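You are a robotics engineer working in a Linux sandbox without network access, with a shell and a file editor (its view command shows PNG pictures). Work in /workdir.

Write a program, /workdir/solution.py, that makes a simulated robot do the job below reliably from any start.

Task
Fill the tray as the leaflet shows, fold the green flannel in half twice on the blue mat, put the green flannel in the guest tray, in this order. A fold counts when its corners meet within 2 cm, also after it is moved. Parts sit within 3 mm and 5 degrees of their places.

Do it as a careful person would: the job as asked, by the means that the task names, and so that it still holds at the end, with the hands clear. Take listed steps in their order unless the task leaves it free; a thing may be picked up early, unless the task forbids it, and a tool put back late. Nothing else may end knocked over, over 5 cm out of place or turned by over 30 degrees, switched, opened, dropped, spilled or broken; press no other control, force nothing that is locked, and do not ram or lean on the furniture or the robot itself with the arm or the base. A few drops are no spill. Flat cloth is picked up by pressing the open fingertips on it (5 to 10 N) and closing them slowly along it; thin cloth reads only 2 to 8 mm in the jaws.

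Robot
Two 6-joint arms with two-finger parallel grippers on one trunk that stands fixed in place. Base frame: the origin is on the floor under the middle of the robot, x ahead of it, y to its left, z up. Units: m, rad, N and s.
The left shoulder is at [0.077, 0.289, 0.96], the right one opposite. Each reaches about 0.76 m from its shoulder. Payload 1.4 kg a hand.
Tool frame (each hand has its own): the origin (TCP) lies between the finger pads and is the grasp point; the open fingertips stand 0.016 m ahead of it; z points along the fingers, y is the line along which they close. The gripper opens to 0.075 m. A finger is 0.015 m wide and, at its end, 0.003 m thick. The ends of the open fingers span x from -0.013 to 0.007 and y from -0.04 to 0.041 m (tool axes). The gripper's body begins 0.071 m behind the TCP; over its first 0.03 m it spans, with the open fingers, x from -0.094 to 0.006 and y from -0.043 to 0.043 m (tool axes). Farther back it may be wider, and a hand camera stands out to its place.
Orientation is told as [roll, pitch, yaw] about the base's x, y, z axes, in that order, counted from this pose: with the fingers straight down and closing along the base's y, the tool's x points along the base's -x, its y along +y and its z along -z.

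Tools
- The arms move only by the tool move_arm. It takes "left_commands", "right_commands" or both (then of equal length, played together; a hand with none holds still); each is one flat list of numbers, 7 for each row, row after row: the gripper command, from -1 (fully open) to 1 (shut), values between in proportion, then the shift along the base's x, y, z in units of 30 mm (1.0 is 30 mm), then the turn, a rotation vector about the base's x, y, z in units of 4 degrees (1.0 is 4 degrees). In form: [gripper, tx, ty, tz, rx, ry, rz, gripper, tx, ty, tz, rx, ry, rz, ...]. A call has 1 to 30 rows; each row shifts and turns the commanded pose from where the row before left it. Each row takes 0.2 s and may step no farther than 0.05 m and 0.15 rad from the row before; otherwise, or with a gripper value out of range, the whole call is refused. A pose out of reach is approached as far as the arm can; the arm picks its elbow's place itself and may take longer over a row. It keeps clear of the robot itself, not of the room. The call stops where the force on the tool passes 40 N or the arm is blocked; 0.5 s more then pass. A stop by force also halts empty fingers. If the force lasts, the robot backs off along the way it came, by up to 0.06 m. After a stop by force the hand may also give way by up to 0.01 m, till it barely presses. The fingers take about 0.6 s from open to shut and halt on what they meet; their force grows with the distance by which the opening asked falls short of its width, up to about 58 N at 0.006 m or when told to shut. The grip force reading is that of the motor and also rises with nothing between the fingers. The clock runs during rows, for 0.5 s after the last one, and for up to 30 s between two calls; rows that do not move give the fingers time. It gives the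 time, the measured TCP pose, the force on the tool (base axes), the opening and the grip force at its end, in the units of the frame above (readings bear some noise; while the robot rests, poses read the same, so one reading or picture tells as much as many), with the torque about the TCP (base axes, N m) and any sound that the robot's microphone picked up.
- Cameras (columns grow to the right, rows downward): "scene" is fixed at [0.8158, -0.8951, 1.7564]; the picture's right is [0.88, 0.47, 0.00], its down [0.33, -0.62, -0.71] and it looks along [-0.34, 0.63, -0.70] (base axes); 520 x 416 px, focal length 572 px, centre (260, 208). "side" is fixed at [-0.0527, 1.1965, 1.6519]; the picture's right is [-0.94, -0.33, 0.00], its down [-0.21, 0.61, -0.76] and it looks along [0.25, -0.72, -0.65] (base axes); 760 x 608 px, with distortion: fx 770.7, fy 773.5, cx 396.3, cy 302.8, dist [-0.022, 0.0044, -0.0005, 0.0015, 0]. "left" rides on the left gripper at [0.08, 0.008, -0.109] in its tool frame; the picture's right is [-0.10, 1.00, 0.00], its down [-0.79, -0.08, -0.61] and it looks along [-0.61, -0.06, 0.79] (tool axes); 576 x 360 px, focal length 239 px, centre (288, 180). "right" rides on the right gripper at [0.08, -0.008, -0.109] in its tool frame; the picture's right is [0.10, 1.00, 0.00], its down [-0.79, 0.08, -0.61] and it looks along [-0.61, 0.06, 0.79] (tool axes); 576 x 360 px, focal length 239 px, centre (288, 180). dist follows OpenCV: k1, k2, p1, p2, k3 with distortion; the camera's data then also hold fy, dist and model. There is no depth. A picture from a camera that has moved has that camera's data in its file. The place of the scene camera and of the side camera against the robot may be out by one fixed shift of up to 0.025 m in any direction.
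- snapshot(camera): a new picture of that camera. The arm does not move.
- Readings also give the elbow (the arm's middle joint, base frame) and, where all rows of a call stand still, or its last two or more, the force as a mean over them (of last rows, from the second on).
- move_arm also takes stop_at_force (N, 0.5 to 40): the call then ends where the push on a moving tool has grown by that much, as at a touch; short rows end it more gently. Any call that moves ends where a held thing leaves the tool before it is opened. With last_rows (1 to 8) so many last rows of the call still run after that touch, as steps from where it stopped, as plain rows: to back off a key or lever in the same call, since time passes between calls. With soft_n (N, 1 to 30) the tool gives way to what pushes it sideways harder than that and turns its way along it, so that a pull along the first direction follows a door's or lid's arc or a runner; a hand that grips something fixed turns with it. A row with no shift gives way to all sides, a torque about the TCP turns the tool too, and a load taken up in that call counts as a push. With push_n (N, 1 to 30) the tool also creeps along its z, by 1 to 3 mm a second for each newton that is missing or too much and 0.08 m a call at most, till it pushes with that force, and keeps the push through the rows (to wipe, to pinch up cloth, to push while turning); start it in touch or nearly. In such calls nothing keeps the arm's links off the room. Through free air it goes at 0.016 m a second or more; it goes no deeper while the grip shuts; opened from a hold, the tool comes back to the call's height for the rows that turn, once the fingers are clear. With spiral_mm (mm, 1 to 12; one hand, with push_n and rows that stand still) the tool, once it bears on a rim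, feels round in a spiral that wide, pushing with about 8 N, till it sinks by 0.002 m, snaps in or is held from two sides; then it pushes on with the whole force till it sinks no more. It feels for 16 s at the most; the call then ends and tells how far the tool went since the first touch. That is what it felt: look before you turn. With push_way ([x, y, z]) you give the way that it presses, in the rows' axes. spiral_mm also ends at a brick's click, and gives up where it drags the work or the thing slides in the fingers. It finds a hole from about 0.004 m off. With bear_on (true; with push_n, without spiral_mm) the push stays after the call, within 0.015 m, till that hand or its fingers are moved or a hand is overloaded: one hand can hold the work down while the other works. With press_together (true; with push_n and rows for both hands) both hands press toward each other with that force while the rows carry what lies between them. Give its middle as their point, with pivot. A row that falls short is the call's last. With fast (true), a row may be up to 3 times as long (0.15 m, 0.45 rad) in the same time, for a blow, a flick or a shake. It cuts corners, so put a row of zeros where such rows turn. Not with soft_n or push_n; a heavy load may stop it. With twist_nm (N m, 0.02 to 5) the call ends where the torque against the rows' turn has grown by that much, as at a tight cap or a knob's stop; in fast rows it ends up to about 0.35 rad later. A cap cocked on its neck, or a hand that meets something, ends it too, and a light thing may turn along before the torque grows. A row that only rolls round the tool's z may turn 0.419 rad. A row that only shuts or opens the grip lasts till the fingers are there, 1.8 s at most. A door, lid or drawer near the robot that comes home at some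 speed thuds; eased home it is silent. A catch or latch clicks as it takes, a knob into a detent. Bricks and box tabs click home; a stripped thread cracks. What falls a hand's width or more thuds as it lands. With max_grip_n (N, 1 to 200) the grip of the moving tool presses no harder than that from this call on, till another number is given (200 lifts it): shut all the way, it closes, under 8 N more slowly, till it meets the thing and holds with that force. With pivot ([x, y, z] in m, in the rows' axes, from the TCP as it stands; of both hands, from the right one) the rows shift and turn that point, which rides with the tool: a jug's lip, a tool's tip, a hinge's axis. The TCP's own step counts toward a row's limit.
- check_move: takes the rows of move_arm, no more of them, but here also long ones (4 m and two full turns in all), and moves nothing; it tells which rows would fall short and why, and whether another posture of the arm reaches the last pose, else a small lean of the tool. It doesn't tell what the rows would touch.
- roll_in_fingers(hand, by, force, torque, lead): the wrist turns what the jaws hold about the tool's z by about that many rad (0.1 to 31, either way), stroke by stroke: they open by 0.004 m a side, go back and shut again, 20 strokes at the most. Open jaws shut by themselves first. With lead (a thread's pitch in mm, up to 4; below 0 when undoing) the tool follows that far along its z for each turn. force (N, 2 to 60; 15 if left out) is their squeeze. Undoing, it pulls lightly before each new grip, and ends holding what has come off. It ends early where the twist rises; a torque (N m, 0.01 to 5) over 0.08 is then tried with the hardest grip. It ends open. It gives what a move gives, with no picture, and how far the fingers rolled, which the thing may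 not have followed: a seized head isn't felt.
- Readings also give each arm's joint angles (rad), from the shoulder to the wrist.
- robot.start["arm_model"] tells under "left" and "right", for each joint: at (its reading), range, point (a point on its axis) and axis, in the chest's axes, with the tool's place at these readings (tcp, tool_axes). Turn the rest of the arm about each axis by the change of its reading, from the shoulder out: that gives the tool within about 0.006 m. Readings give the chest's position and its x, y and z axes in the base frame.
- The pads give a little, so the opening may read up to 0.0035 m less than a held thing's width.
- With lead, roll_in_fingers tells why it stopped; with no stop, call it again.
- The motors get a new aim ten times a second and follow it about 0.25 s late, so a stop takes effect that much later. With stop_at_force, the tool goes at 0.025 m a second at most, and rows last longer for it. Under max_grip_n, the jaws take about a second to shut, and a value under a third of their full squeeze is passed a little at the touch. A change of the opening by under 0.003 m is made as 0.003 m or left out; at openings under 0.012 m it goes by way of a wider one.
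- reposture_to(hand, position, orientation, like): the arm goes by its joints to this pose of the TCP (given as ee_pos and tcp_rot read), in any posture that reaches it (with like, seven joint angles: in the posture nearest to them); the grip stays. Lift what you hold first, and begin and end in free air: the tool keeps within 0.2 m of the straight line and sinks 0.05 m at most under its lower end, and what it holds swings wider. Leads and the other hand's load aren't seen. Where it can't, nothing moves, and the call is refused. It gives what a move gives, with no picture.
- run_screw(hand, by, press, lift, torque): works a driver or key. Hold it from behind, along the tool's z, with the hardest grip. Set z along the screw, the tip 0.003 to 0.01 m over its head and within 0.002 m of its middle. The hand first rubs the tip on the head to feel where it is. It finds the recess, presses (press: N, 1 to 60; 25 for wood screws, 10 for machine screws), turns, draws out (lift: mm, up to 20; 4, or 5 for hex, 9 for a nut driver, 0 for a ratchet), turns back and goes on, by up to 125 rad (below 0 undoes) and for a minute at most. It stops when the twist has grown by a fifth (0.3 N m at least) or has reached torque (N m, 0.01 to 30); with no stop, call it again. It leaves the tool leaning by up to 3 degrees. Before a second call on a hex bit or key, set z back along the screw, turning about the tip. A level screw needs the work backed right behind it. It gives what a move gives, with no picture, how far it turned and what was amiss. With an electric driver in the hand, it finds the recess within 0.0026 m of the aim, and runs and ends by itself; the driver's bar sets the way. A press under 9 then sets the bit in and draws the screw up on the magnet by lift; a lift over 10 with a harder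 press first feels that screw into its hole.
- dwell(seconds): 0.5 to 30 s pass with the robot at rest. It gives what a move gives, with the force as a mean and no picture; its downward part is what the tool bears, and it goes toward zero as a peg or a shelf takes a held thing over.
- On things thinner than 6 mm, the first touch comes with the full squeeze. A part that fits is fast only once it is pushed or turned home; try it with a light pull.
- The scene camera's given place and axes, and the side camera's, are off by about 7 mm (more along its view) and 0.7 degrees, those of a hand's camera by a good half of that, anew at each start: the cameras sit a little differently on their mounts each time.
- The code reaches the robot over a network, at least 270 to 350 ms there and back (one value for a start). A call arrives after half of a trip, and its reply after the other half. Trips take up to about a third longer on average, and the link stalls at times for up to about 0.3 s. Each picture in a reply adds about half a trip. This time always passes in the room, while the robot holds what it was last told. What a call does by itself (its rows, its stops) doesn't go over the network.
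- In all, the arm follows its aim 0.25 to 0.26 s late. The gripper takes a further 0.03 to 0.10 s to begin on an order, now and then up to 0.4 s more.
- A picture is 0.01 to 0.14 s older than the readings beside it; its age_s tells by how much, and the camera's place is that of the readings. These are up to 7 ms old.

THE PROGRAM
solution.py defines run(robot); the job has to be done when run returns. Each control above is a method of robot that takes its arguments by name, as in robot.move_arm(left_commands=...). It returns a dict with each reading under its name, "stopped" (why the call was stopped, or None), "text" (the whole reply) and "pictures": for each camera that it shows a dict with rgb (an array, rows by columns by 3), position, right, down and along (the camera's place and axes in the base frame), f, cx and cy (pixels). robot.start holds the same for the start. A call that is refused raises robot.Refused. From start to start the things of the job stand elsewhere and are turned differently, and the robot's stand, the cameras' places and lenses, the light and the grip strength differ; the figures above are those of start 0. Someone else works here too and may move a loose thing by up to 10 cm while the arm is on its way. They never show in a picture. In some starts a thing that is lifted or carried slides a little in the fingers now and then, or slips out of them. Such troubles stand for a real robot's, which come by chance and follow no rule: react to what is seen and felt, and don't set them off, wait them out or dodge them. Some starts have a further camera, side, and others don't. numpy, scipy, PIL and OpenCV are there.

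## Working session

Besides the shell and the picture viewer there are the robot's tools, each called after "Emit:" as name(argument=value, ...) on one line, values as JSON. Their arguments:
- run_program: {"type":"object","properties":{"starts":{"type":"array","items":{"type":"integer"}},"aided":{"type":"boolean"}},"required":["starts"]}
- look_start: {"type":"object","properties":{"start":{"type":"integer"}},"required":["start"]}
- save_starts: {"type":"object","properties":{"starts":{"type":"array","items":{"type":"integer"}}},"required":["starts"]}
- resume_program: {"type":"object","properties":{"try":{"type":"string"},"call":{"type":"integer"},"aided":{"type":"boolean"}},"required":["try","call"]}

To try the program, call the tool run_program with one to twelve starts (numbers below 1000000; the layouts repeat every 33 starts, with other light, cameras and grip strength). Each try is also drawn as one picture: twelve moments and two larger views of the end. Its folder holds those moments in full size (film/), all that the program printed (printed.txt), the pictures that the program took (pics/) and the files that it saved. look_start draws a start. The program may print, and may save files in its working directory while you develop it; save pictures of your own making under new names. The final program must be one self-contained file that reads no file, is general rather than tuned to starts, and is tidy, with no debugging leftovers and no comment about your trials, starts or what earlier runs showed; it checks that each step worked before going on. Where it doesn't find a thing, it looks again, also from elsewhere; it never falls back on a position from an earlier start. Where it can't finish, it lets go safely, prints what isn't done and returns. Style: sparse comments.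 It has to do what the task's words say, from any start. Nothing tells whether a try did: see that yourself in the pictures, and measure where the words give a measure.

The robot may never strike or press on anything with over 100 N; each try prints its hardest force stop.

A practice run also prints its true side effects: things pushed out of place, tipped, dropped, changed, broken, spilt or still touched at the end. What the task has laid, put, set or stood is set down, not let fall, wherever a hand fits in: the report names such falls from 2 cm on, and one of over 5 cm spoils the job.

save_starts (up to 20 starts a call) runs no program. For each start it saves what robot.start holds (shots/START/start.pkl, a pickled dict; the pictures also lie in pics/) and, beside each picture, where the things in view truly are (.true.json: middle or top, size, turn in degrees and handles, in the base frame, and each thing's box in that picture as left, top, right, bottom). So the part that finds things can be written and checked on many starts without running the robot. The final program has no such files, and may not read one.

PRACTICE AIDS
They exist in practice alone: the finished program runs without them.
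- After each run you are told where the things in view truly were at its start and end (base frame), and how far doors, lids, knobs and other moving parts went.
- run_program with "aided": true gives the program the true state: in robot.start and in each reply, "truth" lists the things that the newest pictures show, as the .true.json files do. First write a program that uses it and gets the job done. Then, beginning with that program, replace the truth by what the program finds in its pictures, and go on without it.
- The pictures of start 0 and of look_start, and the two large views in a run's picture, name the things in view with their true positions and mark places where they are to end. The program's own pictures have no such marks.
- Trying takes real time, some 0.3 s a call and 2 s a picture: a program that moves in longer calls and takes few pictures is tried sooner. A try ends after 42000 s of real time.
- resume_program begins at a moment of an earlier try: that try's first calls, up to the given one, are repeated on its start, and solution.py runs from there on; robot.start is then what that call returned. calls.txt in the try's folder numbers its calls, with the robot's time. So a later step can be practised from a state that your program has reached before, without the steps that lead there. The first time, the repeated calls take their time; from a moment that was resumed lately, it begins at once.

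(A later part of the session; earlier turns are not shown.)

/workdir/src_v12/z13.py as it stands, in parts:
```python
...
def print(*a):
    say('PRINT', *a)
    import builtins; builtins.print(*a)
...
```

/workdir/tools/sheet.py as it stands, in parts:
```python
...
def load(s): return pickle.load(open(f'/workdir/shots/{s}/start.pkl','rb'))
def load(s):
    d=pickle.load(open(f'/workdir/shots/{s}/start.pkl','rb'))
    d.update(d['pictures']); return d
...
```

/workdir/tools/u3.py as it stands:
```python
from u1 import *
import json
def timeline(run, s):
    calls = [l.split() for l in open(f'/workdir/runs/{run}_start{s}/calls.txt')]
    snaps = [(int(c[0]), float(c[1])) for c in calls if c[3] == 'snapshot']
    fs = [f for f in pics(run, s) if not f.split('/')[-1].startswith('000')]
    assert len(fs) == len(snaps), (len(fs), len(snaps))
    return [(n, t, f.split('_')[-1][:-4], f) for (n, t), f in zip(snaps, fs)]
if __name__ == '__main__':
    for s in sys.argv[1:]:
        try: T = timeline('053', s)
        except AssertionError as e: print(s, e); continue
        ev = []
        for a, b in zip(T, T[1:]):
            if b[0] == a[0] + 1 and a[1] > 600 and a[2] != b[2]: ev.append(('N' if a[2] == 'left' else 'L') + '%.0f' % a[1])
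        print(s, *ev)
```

```bash
cd /workdir; sed -n 286,398p src/cloth.py; echo ......; sed -n 655,670p src/cloth.py; cat src/main.py src/judge.py; cat src/setup.py
```

```text
                long = norm(tip_of(left.pose)[:2] - tail.tip) > 0.33 - 0.01 * attempt
                pose = tail.seen and self.pinch_along(right, tail.tip + 0.022 * tail.inward, tail.inward)
                note('kite', self, norm(tip_of(left.pose)[:2] - tail.tip), tail.tip - self.station, tail.square, bool(pose))
                if pose or not long and self.level(tail.tip, 0.0):
                    break
                self.rig.park(right)
                start = np.maximum(start + np.clip(self.station - tail.tip, -0.08, 0.08), self.station - 0.05)
            if pose and long:
                self.carry({left: [tip_of(left.aimed()) - at(0.04 * TRAIL_WAY, 0)]})
                self.take(right, pose)
                note('corner taken', self)
                if right.opening < 0.0074:
                    return
                self.let_go(right)
            self.rig.park(right)
            self.let_go(left)
        raise Trouble('no corner of the flannel came free')

    def lay(self, span, hang, origin=None):
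        """Let the cloth hang from both hands, then draw it onto the mat so that its lowest part stays behind."""
        start, headings = -0.075, {self.left: ACROSS + 0.2, self.right: ACROSS - 0.4}
        self.both([(0.08, 0.22), (0.08, 0.325), (start, 0.32)], span, headings, origin, rest=3)
        note('stretched', self, span, tip_of(self.left.pose)[1] - tip_of(self.right.pose)[1])
        self.folds, self.loose = 0, None
        self.both([(start, hang + 0.012), (start + 0.03, hang - 0.008), (0.07, hang - 0.026)], span, None, origin, pace=0.025)
        self.both([(0.19, hang - 0.15)], span, dict.fromkeys(headings, ACROSS), origin, pace=0.025)

    def trail(self, span):
        self.lay(span, 0.26)
        self.put_down(self.left)

    def put_down(self, arm):
        if arm is self.right:
            self.make_way()
        x, y, _ = tip_of(arm.aimed())
        for ahead in np.arange(0.08 if arm is self.left else 0.04, -0.12, -0.02):
            with contextlib.suppress(Trouble):
                if self.has_room(arm, [self.hold(arm, [x + ahead, y, TABLE + 0.016], ACROSS)]):
                    break
        self.carry({arm: [[x + ahead, y, TABLE + 0.022]]}, {arm: ACROSS})
        self.let_go(arm)

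    def spread(self, outline):
        """Trail the flannel by two opposite corners, then change the left hand over to the corner between them and trail it again."""
        right = self.right
        self.take_tail(outline)
        for span in (0.275, 0.228):
            self.trail(span)
            outline = self.survey()
            note('trailed', self, bool(outline.near_edge()), outline.area / SHEET ** 2)
            grips = [c for c in outline.grips(lambda spot: -spot[0]) if norm(at(c.tip, TABLE) - tip_of(right.pose)) > 0.15]
            if outline.near_edge() or span < 0.25:
                break
            self.pick(grips, most=TWO_LAYERS + 0.0007)
        self.put_down(right)
        self.rig.park(right)
        self.loose = grips[0].tip if grips and grips[0].square else None
        return outline

    def recover(self):
        """Lay down whatever is held, on the mat, and clear the hands."""
        left, right = self.left, self.right
        with contextlib.suppress(Trouble):
            if self.holds(left) and self.holds(right):
                self.trail(np.clip(norm(tip_of(left.pose) - tip_of(right.pose)), 0.21, 0.27))
        with contextlib.suppress(Trouble):
            if self.holds(left) and not self.holds(right) and tip_of(left.pose)[2] > TABLE + 0.035:
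                self.free_hand(right)
                self.rig.park(right)
                self.lay_tail(self.station)
        for arm in (left, right):
            for spot in self.station + np.array([[0.12, 0.06], [0.05, 0.04], [0.0, 0.02]]) + 0.2 * LEFT * (arm is left):
                with contextlib.suppress(Trouble):
                    if self.holds(arm) and tip_of(arm.pose)[2] > TABLE + 0.035:
                        self.make_way()
                        self.carry({arm: [at(spot, TABLE + 0.025)]})
            self.free_hand(arm)
        self.rig.park(right)

    def free_hand(self, arm):
        if arm.grip > -0.3 or tip_of(arm.pose)[2] < TABLE + 0.06:
            self.let_go(arm)

    # ---- folding

    def corner_pinch(self, arm, corner):
        """A pinch at a near corner that closes across the near edge."""
        ahead, inward = (corner.first, corner.second) if arm is self.right else (corner.second, corner.first)
        return self.pinch_along(arm, corner.tip + 0.018 * ahead + 0.013 * inward, -left_of(inward) * SIDE[arm.hand], stray=0.4)

    def hand_over(self, corner):
        """Pull a corner to where the right hand reaches it."""
        self.pick([corner])
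        tip = tip_of(self.left.aimed())
        self.carry({self.left: [at(spot, TABLE + z) for spot, z in ((tip, 0.04), (self.station + 0.025, 0.04), (self.station + 0.03, 0.016))]})
        self.let_go(self.left)

    def take_near_corners(self, corners):
        corners = {self.left: corners[1], self.right: corners[0]}
        poses = {arm: self.corner_pinch(arm, corner) for arm, corner in corners.items()}
        for arm, pose in poses.items():
            self.hover(arm, all(poses.values()) and pose or None, 0.055)
        for arm, rough in corners.items():
            corner = Outline(self.rig.world, [self.rig.look(arm)], near=rough.tip).corner_near(rough.tip, rough.inward, 0.02)
            poses[arm] = corner and self.corner_pinch(arm, corner) or poses[arm]
        self.pinch(poses)
        note('near taken', self)
        if max(arm.opening for arm in poses) > 0.007:
            raise Trouble('a corner is doubled')

    def laid_corners(self, spots, within):
        """Each hand's camera finds the corner that lies below its own."""
        corners = [Outline(self.rig.world, [self.rig.look(arm)], near=spot).corner_near(spot, AHEAD + side * LEFT, within)
......
                else:
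                    quad, troubles = self.fold_twice(troubles % 3 == 2), 0
                if self.stow(quad):
                    return True
                troubles = 0
            except Exception as trouble:
                print(f'Flannel: {trouble}; trying again.')
                note('TROUBLE', self, trouble)
                troubles += 1
                with contextlib.suppress(Trouble):
                    self.recover()
        return False


# ---------------------------------------------------------------- the job

def clear_hands(rig):
    """Set down what is still held, and take the hands out of the way."""
    for arm in rig.arms.values():
        with contextlib.suppress(Trouble):
            if arm.grip > 0.99:
                tip = tip_of(arm.pose)
                rig.line(arm, shifted(arm.pose, (floor_at(tip[:2], rig.world.tray) + 0.02 - tip[2]) * UP), pace=0.01, stop_at_force=12)
                rig.jaws(arm, min(arm.opening + 0.02, JAW), 3)
        arm.load = np.zeros((0, 4))
        with contextlib.suppress(Trouble):
            rig.park(arm)


def fill_tray(rig):
    """Gives the names of the parts that were not seen to sit in their places, and whether all are in the tray at least."""
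    filler = Filler(rig)
    for _ in range(3):
        try:
            filler.fill()
            return [part.name for part in filler.parts if not part.seated], True
        except Exception as trouble:
            print(f'Tray: {trouble}.')
            note('trouble', filler, filler.parts[0], trouble)
            clear_hands(rig)
    return [part.name for part in filler.parts if not part.seated], False


def do_job(rig, undone):
    get_bearings(rig)
    amiss, filled = fill_tray(rig)
    undone[:1] = [f'the {name} is not in its place' for name in amiss]
    if not filled:
        return
    rig.lowest, rig.heap = TABLE, 0.0
    rig.send({hand: [arm.aim] for hand, arm in rig.arms.items()}, max_grip_n=200)
    flannel = Flannel(rig)
    if flannel.fold_and_stow():
        undone[-2:] = ["the flannel's corners may be over 2 cm apart"] * int(min(flannel.chances.values()) < 0.6)


def run(robot):
    rig = Rig(robot)
    undone = ['the tray is not filled', 'the flannel is not folded', 'the flannel is not in the tray']
    try:
        do_job(rig, undone)
    except Exception as trouble:
        print(f'Stopped: {trouble}.')
    if rig.world:
        clear_hands(rig)
    print('Not done: ' + '; '.join(undone) + '.' if undone else 'Done.')


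# ---------------------------------------------------------------- seeing the corners of the layers

CROP, CROP_PIXEL = 96, 0.0011
NET_SHAPES = [(144, 12), (108, 12), (48, 24), (216, 24), (216, 24), (96, 32)] + [(288, 32)] * 4 + [(32, 96), (216, 24), (216, 24), (24, 16)]
# How high the corners lie, bottom layer first, and how much that varies.
LAYER_HEIGHTS = {1: ([0.004, 0.009, 0.009, 0.009], 0.004), 2: ([0.004, 0.009, 0.022, 0.03], [0.004, 0.008, 0.016, 0.016])}


def net_layers():
    data = lzma.decompress(base64.b85decode(''.join(NET_WEIGHTS.split())))
    for rows, columns in NET_SHAPES:
        scale, bias = np.frombuffer(data, np.float16, 2 * columns).reshape(2, -1).astype(np.float32)
        yield np.frombuffer(data, np.int8, rows * columns, 4 * columns).reshape(rows, -1) * scale, bias
        data = data[(rows + 4) * columns:]


def corner_heat(features):
    """A small convolutional network: for each layer, the chance that its corner lies in each cell of 2 by 2 pixels."""
    layers = net_layers()

    def convolve(x, least=0.0):
        weights, bias = next(layers)
        x, size = np.maximum(x, least), len(x)
        if len(weights) > x.shape[2]:
            padded = np.pad(x, ((1, 1), (1, 1), (0, 0)))
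            x = np.dstack([padded[i:i + size, j:j + size] for i in range(3) for j in range(3)])
        return x @ weights + bias

    def refine(x):
        return x + convolve(convolve(x))

    def halve(x):
        return np.dstack([x[i::2, j::2] for i in range(2) for j in range(2)])

    def double(x):
        return x.reshape(len(x), len(x), 2, 2, -1).swapaxes(1, 2).reshape(2 * len(x), 2 * len(x), -1)

    fine = refine(convolve(halve(convolve(convolve(halve(features), -np.inf)))))
    coarse = refine(refine(convolve(halve(fine))))
    return softmax(double(convolve(refine(fine + double(convolve(coarse))))), axis=(0, 1))


def corner_evidence(view, target, inward, points):
    """The log chance of each layer's corner at these points, from an upright crop of the view around the target."""
    eye, middle = view.pose[0], (CROP - 1) / 2
    z = unit(target - eye)
    x = unit(cross(z, UP + 0.3 * at(inward, 0)))
    axes = np.array([x, cross(z, x)])
    uv = view.project(target + (np.dstack(np.meshgrid(np.arange(CROP), np.arange(CROP))) - middle) @ axes * CROP_PIXEL)
    logs, seen = np.log(sample(view.rgb, uv) + np.float32(10)), view.sees(uv, 0)
    green = logs[..., 1]
    features = np.dstack([2 * (green - green[seen].sum() / max(seen.sum(), 1)), 3 * (green[..., None] - logs[..., ::2]),
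                          np.full_like(green, np.arccos(-z[2]) + 0.3)]) * seen[..., None]
    heat = (corner_heat(features) + corner_heat(features[:, ::-1])[:, ::-1]) / 2
    pixels = (points - eye) @ axes.T / ((points - eye) @ z)[..., None] * norm(target - eye) / CROP_PIXEL + middle
    return sample(np.log(heat + 1e-5).astype(np.float32), (pixels - 0.5) / 2)


def layer_corners(views, corner, inward, floor, folds):
    """Many draws of where the corners of the layers lie, by what the views show together."""
    target = at(corner + 0.008 * inward, floor + 0.014)
    spots, heights = target[:2] + np.mgrid[-0.042:0.043:0.0015, -0.042:0.043:0.0015].reshape(2, -1).T, np.arange(0.002, 0.064, 0.003)
    points = np.stack(np.broadcast_arrays(spots[:, :1], spots[:, 1:], floor + heights), -1)
    usual, spread = LAYER_HEIGHTS[folds]
    logs = 0.6 * sum(corner_evidence(view, target, inward, points) for view in views)
    chances = softmax(logs - 0.5 * np.minimum(((heights[:, None] - usual) / spread) ** 2, 12), axis=(0, 1))
    dice = np.random.default_rng(0)
    return np.stack([dice.choice(points.reshape(-1, 3), 1500, p=p) for p in chances.reshape(-1, 4).T], 1)


# ---------------------------------------------------------------- getting the bearings

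def get_bearings(rig):
    """Find mat and tray, and learn from them where the hands and their cameras truly are."""
    for hand, arm in rig.arms.items():
        rig.swing(arm, [ik(hand, PARKED[hand])], opening=JAW)
    views = [rig.picture(camera) for camera in rig.cameras]
    scans = [(scan_table(v, False, (0.45, 0.0), (0.25, 0.3)), scan_table(v, True, (0.47, 0.35), (0.25, 0.4))) for v in views]
    (tray, _), (mat, _) = max(scans, key=lambda scan: scan[0][1] + scan[1][1])
    rig.world = World(tray, mat)
    for hand, arm in rig.arms.items():
        for k, (offset, distance, lean, spin, swerve) in enumerate((((0.0, 0.06), 0.36, 0.15, 0, 0), ((0.03, 0.0), 0.3, 0.2, 0.9, -0.3),
                                                                    ((0.0, 0.05), 0.3, 0.2, -0.9, 0.3), ((0.06, 0.0), 0.27, 0.55, 0, 0))):
            for more in np.arange(0, 0.6, 0.1):
                pose = watching(hand, at(rig.world.tray[:2] + offset, TABLE + 0.02), distance, lean + more, spin, swerve)
                pose[0][2] = max(pose[0][2], 0.9)
                if arm.reaches(pose, 0.08):
                    break
            rig.swing(arm, [arm.joints_for(pose)], rest=1)
            view = rig.picture(hand)
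            if k == 0:
                arm.mount = fit_mount([view, View(rig.robot.start['pictures'][hand])], arm.given_mount)
            rig.place_view(view)
        stretched = np.array([-SIDE[hand] * facing(hand, rig.world.tray) - 0.25, 0.95, 0.6, 1.43, np.pi / 2, 0.0])
        rig.swing(arm, [stretched], rest=1)
        rig.look(arm)
        rig.swing(arm, [ik(hand, PARKED[hand])])
```

```bash
cd /workdir; sed -n 1,215p src/rig.py; cat net/j4a.log net/j4b.log | tail -20 | cut -c1-200; ls -la net/vol_*; ps aux | grep python | head
```

```text
# ---------------------------------------------------------------- room to move

def box_distance(points, pose, half):
    d = np.abs((points - pose[0]) @ pose[1]) - half
    return norm(np.maximum(d, 0)) + np.minimum(d.max(-1), 0)


@functools.lru_cache(None)
def hand_balls(hand, opening):
    """The hand as balls (x, y, z, radius) in the tool's frame."""
    balls = []
    for z in (0.016, 0.012, 0.007, 0.0, -0.008, -0.016, -0.025, -0.033, -0.04, -0.048, -0.06, -0.07):
        far, thick = (np.interp(-z, -FINGER[:, 0], FINGER[:, k]) for k in (1, 2))
        for x in np.linspace(far, FINGER_NEAR, 2 + int(-far / 0.009)):
            balls += [(x, side * (opening / 2 + y), z, 0.0) for side in (-1, 1) for y in (0, thick)]
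    balls += [(x, y, z, 0.008) for x in np.linspace(-0.087, -0.002, 6) for y in np.linspace(-0.04, 0.04, 6) for z in (-0.066, -0.082)]
    balls += [(-0.044, 0, z, 0.035) for z in (-0.11, -0.14, -0.17)]
    balls += [(x, 0.006 * SIDE[hand], -0.117, 0.01) for x in (0.0, 0.015, 0.03, 0.045, 0.06)]
    return np.array(balls + [(0.085, 0.008 * SIDE[hand], -0.117, 0.024)])


def link_balls(hand, q):
    shoulder, elbow, wrist, centre = chain(hand, q)[1][1:5]
    balls = [np.r_[a + (b - a) * s, 0.04] for a, b in ((shoulder, elbow), (elbow, wrist)) for s in (0.4, 0.6, 0.8, 1.0)]
    return np.array(balls + [np.r_[wrist, 0.05], np.r_[centre, 0.05]])


BULKY_HAND = np.array([[-0.044, 0, -0.12, 0.04], [-0.044, 0, -0.07, 0.068], [-0.02, 0.025, -0.03, 0.035], [-0.02, -0.025, -0.03, 0.035],
                       [0, 0, 0, 0.025], [0.085, 0, -0.117, 0.034], [0.035, 0, -0.117, 0.025]])


def moved_balls(pose, balls):
    return np.c_[carry(pose, balls[:, :3]), balls[:, 3]]


PLATE = (np.array([0.0375, 0.0, 0.87]), np.eye(3)), np.array([0.1175, 0.42, 0.027])


def robot_distance(points):
    d = box_distance(points, *PLATE) - 0.008
    for hand in SIDE:
        d = np.minimum(d, norm(points - arm_base(hand) + [0, 0, 0.02]) - 0.07)
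    return d


def tray_distance(points, tray):
    local = (points - at(tray, TABLE)) @ rz(tray[2])
    xy, z = local[..., :2], local[..., 2]
    d = box_distance(local, (np.zeros(3), np.eye(3)), np.r_[TRAY_HALF, TRAY_HIGH])
    return np.maximum(d, np.minimum(BAY_HALF - np.abs(xy - BAY).max(-1), z - BAY_FLOOR))


def floor_at(xy, tray):
    """The height of table or tray at these places."""
    local = (xy - tray[:2]) @ rz(tray[2])[:2, :2]
    return TABLE + np.where(np.all(np.abs(local - BAY) < BAY_HALF, -1), BAY_FLOOR, TRAY_HIGH) * np.all(np.abs(local) < TRAY_HALF, -1)


def leaflet_distance(points, tray):
    x, y, z = np.moveaxis((points - at(tray, TABLE)) @ rz(tray[2]), -1, 0)
    foot = np.interp(y, (-0.25, -0.2), (0.32, 0.24))
    return np.maximum(np.maximum(0.83 * (foot - x) + 0.56 * z, y - 0.23), z - 0.27)


def laundry_distance(points, mat):
    x, y, z = np.moveaxis((points - at(mat, TABLE)) @ rz(mat[2]), -1, 0)
    return np.maximum(z - 0.06, np.minimum(0.28 - y, np.maximum(0.2 - x, -y)))


# ---------------------------------------------------------------- the robot

TIME_LIMIT = 9000
PARKED = {hand: (np.array([0.24, 0.56 * SIDE[hand], 0.99]), tool_rot(0.9 * SIDE[hand], 0.2)) for hand in SIDE}


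def spline(waypoints, lengths, pace):
    """Rows along a chain of legs, gentle at both ends; a leg is a function of its share."""
    ends = np.cumsum(lengths)
    total = max(ends[-1], 1e-6)
    count = max(2, int(np.ceil(total / pace + min(2.0, total / pace * 2))))
    speed = np.minimum(np.minimum(np.arange(count) + 0.5, np.arange(count)[::-1] + 0.3) / 2, 1)
    out = []
    for s in np.cumsum(speed) / speed.sum() * total:
        k = min(np.searchsorted(ends, s), len(ends) - 1)
        out.append(waypoints[k](1 - (ends[k] - s) / max(lengths[k], 1e-9)))
    return out


def stride(a, b):
    d = gap(a, b)
    return max(norm(d[:3]), 0.3 * norm(d[3:]))


class Arm:
    def __init__(self, hand, reading):
        self.hand = hand
        self.flaws = FLAW_MEAN
        self.sense, self.drift = np.zeros(6), np.zeros(6)
        self.q = None
        self.hear(reading)
        self.aim, self.unsure = self.read, True
        self.load = np.zeros((0, 4))
        self.grip = 1 - 2 * min(self.opening / JAW, 1)
        self.given_mount = compose(invert(self.read), View(reading['pictures'][hand]).given)
        self.mount, self.mounts_read = self.given_mount, 1

    def hear(self, reading):
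        get = lambda name: np.array(reading[f'{self.hand}_{name}'], float)
        q = np.delete(get('joint angles'), 2)
        if self.q is not None:
            self.sense = np.clip(self.sense + (q - self.q) / 0.003 * (np.abs(q - self.q) > 0.0025), -1, 1)
        self.q = q
        self.read = get('ee_pos'), Rot.from_euler('xyz', get('tcp_rot')).as_matrix() @ DOWN
        self.opening, self.force = float(get('opening')), get('contact_force')

    @property
    def pose(self):
        return nudged(flawed(self.hand, self.flaws, self.read, self.q, self.sense)[0], self.drift)

    def pose_at(self, q):
        return flawed(self.hand, self.flaws, fk(self.hand, q), q, np.zeros(6))[0]

    def joints_for(self, pose):
        return joints_for(self.hand, self.flaws, pose)

    def reaches(self, pose, margin=0.03):
        return slack(self.joints_for(pose)) > margin

    def command_for(self, pose):
        if not self.reaches(pose, -0.02):
            pose = self.leaning(pose, most=0.2, margin=-0.02)
        if pose is None:
            raise Trouble(f'the {self.hand} arm does not reach there')
        return fk(self.hand, self.joints_for(pose))

    def aimed_joints(self):
        q = ik(self.hand, self.aim)
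        return self.q if q is None else q

    def aimed(self):
        return self.pose_at(self.aimed_joints())

    def give(self, pose):
        """How far the fingertips yield upward per newton."""
        tool, points, axes = chain(self.hand, self.joints_for(pose))
        return (cross(axes, tip_of(tool) - points)[:, 2] ** 2 / JOINT_STIFFNESS).sum()

    def leaning(self, pose, toward=None, most=1.8, margin=0.04, least=0.0):
        """The pose, leant outward about its fingertips as far as it takes to reach it; None if that does not help."""
        way = rz(facing(self.hand, pose[0]) if toward is None else toward)
        for lean in np.arange(least, most, 0.025):
            leant = tip_pose(tip_of(pose), way @ ry(-lean) @ way.T @ pose[1])
            if self.reaches(leant, margin):
                return leant
        return None


class Rig:
    def __init__(self, robot):
        self.robot = robot
        self.arms = {hand: Arm(hand, robot.start) for hand in SIDE}
        self.cameras = [name for name in ('scene', 'side') if name in robot.start['pictures']]
        self.world = None
        self.things = []
        self.lowest, self.heap = TABLE, 0.0
        self.casts = {}
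        self.stopped, self.time_left, self.began = None, TIME_LIMIT, time.monotonic()

    def call(self, control, **arguments):
        try:
            reply = getattr(self.robot, control)(**arguments)
        except self.robot.Refused as refusal:
            for arm in self.arms.values():
                if f'{arm.hand}_commands' in arguments:
                    arm.aim, arm.unsure = arm.read, True
            raise Trouble(f'{control} was refused: {refusal}') from refusal
        for arm in self.arms.values():
            arm.hear(reply)
        self.stopped, self.time_left = reply['stopped'], TIME_LIMIT - max(reply['t'], (time.monotonic() - self.began) / 4)
        return reply

    def send(self, commands, grips=None, rest=0, **options):
        """Play commanded poses, hand by hand; true if the call was not stopped."""
        count = max(len(poses) for poses in commands.values()) + rest
        rows = {}
        for hand, poses in commands.items():
            arm = self.arms[hand]
            poses = [arm.aim] + list(poses)
            poses += poses[-1:] * (count + 1 - len(poses))
            grip = np.broadcast_to((grips or {}).get(hand, arm.grip), count)
            rows[hand] = np.c_[grip, [gap(b, a) for a, b in zip(poses, poses[1:])]]
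            arm.aim, arm.grip = poses[-1], float(grip[-1])
        sizes = np.max([np.maximum(norm(r[:, 1:4]) / 0.049, norm(r[:, 4:]) / 0.147) for r in rows.values()], 0)
        parts = sizes.astype(int) + 1
        count = parts.sum()
        for hand, r in rows.items():
            rows[hand] = np.repeat(np.c_[r[:, 0], r[:, 1:] / parts[:, None] / np.repeat([0.03, np.radians(4)], 3)], parts, 0)
        for k in range(0, count, 30):
            reply = self.call('move_arm', **{f'{hand}_commands': r[k:k + 30].ravel().tolist() for hand, r in rows.items()}, **options)
            if self.stopped or 'out of reach' in reply['text']:
                for hand in SIDE if self.stopped else rows:
                    self.arms[hand].aim, self.arms[hand].unsure = self.arms[hand].read, not (self.stopped and hand in rows)
                return False
        return True

    def follow(self, paths, pace=0.04, grips=None, rest=0, **options):
        """Move the hands together along straight legs through true poses."""
        chains = {hand: [self.arms[hand].aimed()] + list(poses) for hand, poses in paths.items()}
        legs = range(max(map(len, chains.values())) - 1)
        lengths = [max(stride(c[k], c[k + 1]) for c in chains.values()) for k in legs]
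        rows = spline([lambda s, k=k: {hand: between(c[k], c[k + 1], s) for hand, c in chains.items()} for k in legs], lengths, pace)
        return self.send({hand: [self.arms[hand].command_for(row[hand]) for row in rows] for hand in paths}, grips, rest, **options)

78
87
11
11
11
11
11
78
87
78
87
-rw-r--r-- 1 agent agent 66811790 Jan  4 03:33 net/vol_a_051.pkl
-rw-r--r-- 1 agent agent 73885826 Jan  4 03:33 net/vol_a_052.pkl
-rw-r--r-- 1 agent agent  9440682 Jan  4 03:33 net/vol_a_053.pkl
-rw-r--r-- 1 agent agent 66811790 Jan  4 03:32 net/vol_h1_051.pkl
-rw-r--r-- 1 agent agent 73885826 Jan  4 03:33 net/vol_h1_052.pkl
-rw-r--r-- 1 agent agent  9440682 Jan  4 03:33 net/vol_h1_053.pkl
-rw-r--r-- 1 agent agent 66811790 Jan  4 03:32 net/vol_k2_051.pkl
-rw-r--r-- 1 agent agent  9440682 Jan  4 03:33 net/vol_k2_053.pkl
-rw-r--r-- 1 agent agent 73885826 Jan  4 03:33 net/vol_k_052.pkl
-rw-r--r-- 1 agent agent  9440682 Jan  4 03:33 net/vol_k_053.pkl
-rw-r--r-- 1 agent agent  9440682 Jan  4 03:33 net/vol_p_053.pkl
agent     8367  0.0  0.0   4320  2692 ?        S    03:36   0:00 grep python
```

```bash
cd /workdir; cat runs/053_start*/printed.txt | sort | uniq -c | sort -rn | head -20; printf 'def run(robot):\n    print(robot.start["t"])\n' > solution.py; cat tools/u5.py | head -70; ls tools | tr '\n' ' ' | cut -c1-1500
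```

```text
     11 Done.
      8 Flannel: no corner of the flannel came free; trying again.
      5 Flannel: the lower half does not lie flat; trying again.
      3 Flannel: a corner is doubled; trying again.
      2 Flannel: the left hand cannot pinch the flannel where it lies; trying again.
      2 Flannel: the flannel is not in the fingers; trying again.
      1 Not done: the flannel is not folded; the flannel is not in the tray.
      1 Flannel: the flannel is not folded square; trying again.
      1 Flannel: the flannel does not come to lie open; trying again.
# offline replay of the judge on an unaided run: u5.py RUN starts...
from u3 import *
import types, pickle
S = types.ModuleType('sol'); sys.modules['sol'] = S
exec(compile(open('/workdir/runs/053_start200/solution.py').read(), 'sol.py', 'exec'), S.__dict__)
def pic(f):
    d = json.load(open(f[:-4] + '.json')); d['rgb'] = cv2.imread(f)[..., ::-1]; return d
class Replay:
    def __init__(s, run, start):
        s.start = pickle.load(open(f'/workdir/shots/{start}/start.pkl', 'rb')); s.T = timeline(run, start)
        rig = s.rig = S.Rig(s)
        fixed = [S.View(pic(f)) for n, t, c, f in s.T[:2] if c not in S.SIDE]
        scans = [(S.scan_table(v, False, (0.45, 0.0), (0.25, 0.3)), S.scan_table(v, True, (0.47, 0.35), (0.25, 0.4))) for v in fixed]
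        (tray, _), (mat, _) = max(scans, key=lambda scan: scan[0][1] + scan[1][1]); rig.world = S.World(tray, mat)
        for k, e in enumerate(s.T[len(fixed):len(fixed) + 10]):
            v = s.view(e, False); arm = rig.arms[e[2]]
            if k % 5 == 0: arm.mount = S.fit_mount([v, S.View(s.start['pictures'][e[2]])], arm.given_mount)
            rig.place_view(v)
        fx = S.Fixtures(rig.world)
        for part in S.kit(fx): part.put(part.seat, fx); rig.things.append(part)
    def snapshot(s, camera): return dict(pictures={camera: s.now})
    def view(s, e, place=True):
        s.now = pic(e[3]); arm = s.rig.arms[e[2]]
        arm.read = S.compose(S.View(s.now).given, S.invert(arm.given_mount)); q = S.ik(arm.hand, arm.read)
        arm.sense = np.sign(q - arm.q); arm.q = q; arm.opening = S.JAW
        v = s.rig.picture(e[2])
        return s.rig.place_view(v) if place else v
if __name__ == '__main__':
    from r053 import D
    out = {}
    for st in sys.argv[2:]:
        R = Replay(sys.argv[1], st); rig = R.rig; rig.world.tray_may_move(0.003)
        V = [R.view(e) for e in R.T[-14:]]
        near = [v for v in V[-4:] if v.pose[0][2] < 1.03]
        C, (x, y, yaw), *_ = D[int(st)]
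        C = S.carry(S.flat_pose(rig.world.tray), (np.array(C) - [x, y, .74]) @ S.rz(np.radians(yaw + 90)) + S.at(S.BAY, 0)); C = C[np.argsort(C[:, 2])]
        k = len(V) - len(near)
        quad = np.roll(S.Outline(rig.world, V[k - 2:k], 0.022).quad(), 1, 0); inward = S.unit(quad[2] - quad[0])
        draws = S.layer_corners(near, quad[0], inward, .748, 2); X = draws[..., :2]; gaps = S.norm(X[:, :, None] - X[:, None]).max((1, 2)) * 1e3
        M = draws.mean(0); o = S.at(quad[0], .748)
        print(st, len(near), 'true %.1f est %.1f P20 %.2f P19 %.2f P18 %.2f' % (S.norm(C[:, None, :2] - C[:, :2]).max() * 1e3, np.median(gaps), (gaps < 20).mean(), (gaps < 19).mean(), (gaps < 18).mean()), (S.sides_of(quad) * 1e3).round(), '\n    est', ((M - o) * 1e3).round().tolist(), 'sd', (S.norm(X.std(0)) * 1e3).round(1), '\n   true', ((C - o) * 1e3).round().tolist(), flush=True)
        out[st] = dict(views=[dict(rgb=v.rgb, mask=v.free, pose=v.pose, focal=v.focal, centre=v.centre) for v in near], C=C, quad=quad)
    pickle.dump(out, open(f'/workdir/net/ends_{sys.argv[1]}.pkl', 'wb'))
c1.py c2.py c3.py c4.py c5.py cl.sh crop.py d1.py d2.py e1.py e2.py e_fin.py e_fin2.py env.py f1.py f2.py f3.py fake.py fl.sh g1.py g2.py g3.py g4.py h1.py h2.py k1.py k2.py kin0.py l1.py l2.py l3.py l4.py l5.py l6.py lr.py m1.py m2.py m3.py m4.py m5.py mock.py n1.py n10.py n11.py n2.py n3.py n4.py n5.py n6.py n7.py n8.py n9.py o1.py o2.py o3.py o4.py o5.py o6.py p1.py p2.py p3.py p4.py p5.py p6.py p7.py p8.py pv.py r053.py r1.py r10.py r11.py r12.py r13.py r2.py r3.py r4.py r5.py r6.py r7.py r8.py r9.py seq.py sheet.py short.py sub.py t1.py t10.py t11.py t12.py t13.py t2.py t3.py t4.py t5.py t6.py t7.py t8.py t9.py u1.py u2.py u3.py u4.py u5.py u6.py unused.py vw.py 
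```

Emit:
run_program(starts=[0], aided=true)

```text
start 0: the program ran to its end; ended at 0 s after 0 calls; force stops 0; side effects: none; picture: runs/056_start0/film.png
truly, at the start (base frame, m): green mini bottle middle [0.665, -0.061, 0.781], turned 22.0 degrees; orange mini bottle middle [0.614, -0.189, 0.781], turned -105.0 degrees; pink mini bottle middle [0.569, -0.277, 0.781], turned 121.0 degrees; mini toothpaste middle [0.668, -0.148, 0.782], turned 118.0 degrees; teal dish middle [0.326, -0.172, 0.749], turned -90.0 degrees; lilac soap middle [0.413, -0.186, 0.751], turned -32.0 degrees; china pot middle [0.439, -0.294, 0.762], turned -32.0 degrees; red votive candle middle [0.5, -0.188, 0.754], turned 49.0 degrees; bamboo lid middle [0.354, -0.287, 0.753], turned 105.0 degrees; green flannel middle [0.51, 0.286, 0.764], its own corners [[0.596, 0.283, 0.748], [0.507, 0.253, 0.743], [0.554, 0.227, 0.76], [0.446, 0.427, 0.744]], 22% lying open; blue mat top [0.48, 0.425, 0.74], turned 90.0 degrees; guest tray top [0.398, 0.0, 0.748], turned -90.0 degrees; guest tray middle [0.455, 0.0, 0.754], turned -90.0 degrees
truly, at the end (base frame, m): green mini bottle middle [0.665, -0.061, 0.781], turned 22.0 degrees; orange mini bottle middle [0.614, -0.189, 0.781], turned -105.0 degrees; pink mini bottle middle [0.569, -0.277, 0.781], turned 121.0 degrees; mini toothpaste middle [0.668, -0.148, 0.782], turned 118.0 degrees; teal dish middle [0.326, -0.172, 0.749], turned -90.0 degrees; lilac soap middle [0.413, -0.186, 0.751], turned -32.0 degrees; china pot middle [0.439, -0.294, 0.762], turned -32.0 degrees; red votive candle middle [0.5, -0.188, 0.754], turned 49.0 degrees; bamboo lid middle [0.354, -0.287, 0.753], turned 105.0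 degrees; green flannel middle [0.51, 0.286, 0.764], its own corners [[0.596, 0.283, 0.748], [0.507, 0.253, 0.743], [0.554, 0.227, 0.76], [0.446, 0.427, 0.744]], 22% lying open; blue mat top [0.48, 0.425, 0.74], turned 90.0 degrees; guest tray top [0.398, 0.0, 0.748], turned -90.0 degrees; guest tray middle [0.455, 0.0, 0.754], turned -90.0 degrees
0.0
```

```bash
cd /workdir; cat net/j4.py 2>/dev/null | head -40; cat > net/j5.py <<'E'
import pickle, numpy as np
from scipy.special import softmax
R = [r for f in ('k2_051','k_052','p_053') for r in pickle.load(open(f'/workdir/net/vol_{f}.pkl','rb'))]
r = R[0]
print(type(r), {k: (getattr(v,'shape',v), getattr(v,'dtype','')) for k, v in r.items()} if isinstance(r, dict) else [getattr(v,'shape',v) for v in r])
E
python net/j5.py
```

```text
# python j4.py NET RUN -> vol_NET_RUN.pkl : per-view log evidence, maximised over low heights for the two lowest layers
from model import *
import re
net = loadnet(sys.argv[1] + '.pkl'); run = sys.argv[2]
use('kin', 'cam', 'world', 'judge')
from fuse import groups
def corner_heat(x):
    return np.exp(logsoft(net(np.ascontiguousarray(x[None], F))))[0].transpose(1, 2, 0)
def view_of(o):
    v = object.__new__(View); v.rgb = o['rgb']; v.free = o['mask']; v.pose = o['pose']; v.focal = o['focal']; v.centre = o['centre']; return v
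rng = np.random.default_rng(0); rows = []; Q = {}
if run == '053':
    items = []
    for st, e in pickle.load(open('ends_053.pkl', 'rb')).items():
        q = e['quad']; C = e['C'][[1, 0, 2, 3]] if st == '209' else e['C']
        items.append((f'053:{st}:0', 'bay', e['views'], C, q[0], unit(q[2] - q[0]), .748, norm(np.roll(q, -1, 0) - q) * 1e3))
else:
    for d in glob.glob(f'/workdir/runs/{run}_start*'):
        for g, l in enumerate(re.findall(r'STATE (\w+) .* true .* quad (\S+)', open(d + '/say.txt').read())): Q[f'{run}:{d.split("start")[1]}:{g}'] = l[0], np.array(eval(l[1]), float)
    items = [(key, Q[key][0], g, g[0]['C'][[0, 1, 3, 2]], np.median(g[0]['C'], 0)[:2] - .008 * g[0]['inward'] + rng.standard_normal(2) * .003, g[0]['inward'], g[0]['floor'], norm(np.roll(Q[key][1], -1, 0) - Q[key][1])) for key, g in groups([run]).items()]
for key, kind, g, C, corner, inward, floor, sides in items:
    if norm(C[:, None, :2] - C[:, :2]).max() > .07: continue
    target = at(corner + 0.008 * inward, floor + 0.014)
    spots, heights = target[:2] + np.mgrid[-0.042:0.043:0.0015, -0.042:0.043:0.0015].reshape(2, -1).T, np.arange(0.002, 0.064, 0.003)
    points = np.stack(np.broadcast_arrays(spots[:, :1], spots[:, 1:], floor + heights), -1)
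    ev = np.array([corner_evidence(view_of(o), target, inward, points) for o in g])
    rows.append(dict(key=key, kind=kind, total=ev.sum(0).astype(np.float16), low=ev[:, :, :5, :2].astype(np.float16), spots=spots, C=C - floor * UP, sides=sides, inward=inward, tilts=[np.arccos(-unit(target - o['pose'][0])[2]) for o in g]))
pickle.dump(rows, open(f'vol_{sys.argv[1]}_{run}.pkl', 'wb')); print(len(rows))
<class 'dict'> {'key': ('051:135:0', ''), 'kind': ('F2', ''), 'total': ((3249, 21, 4), dtype('float16')), 'low': ((4, 3249, 5, 2), dtype('float16')), 'spots': ((3249, 2), dtype('float64')), 'C': ((4, 3), dtype('float64')), 'sides': ((4,), dtype('float64')), 'inward': ((2,), dtype('float64')), 'tilts': ([np.float64(0.21253815892302538), np.float64(0.9440398639499215), np.float64(0.9429213428233434), np.float64(0.6050334992969105)], '')}
```

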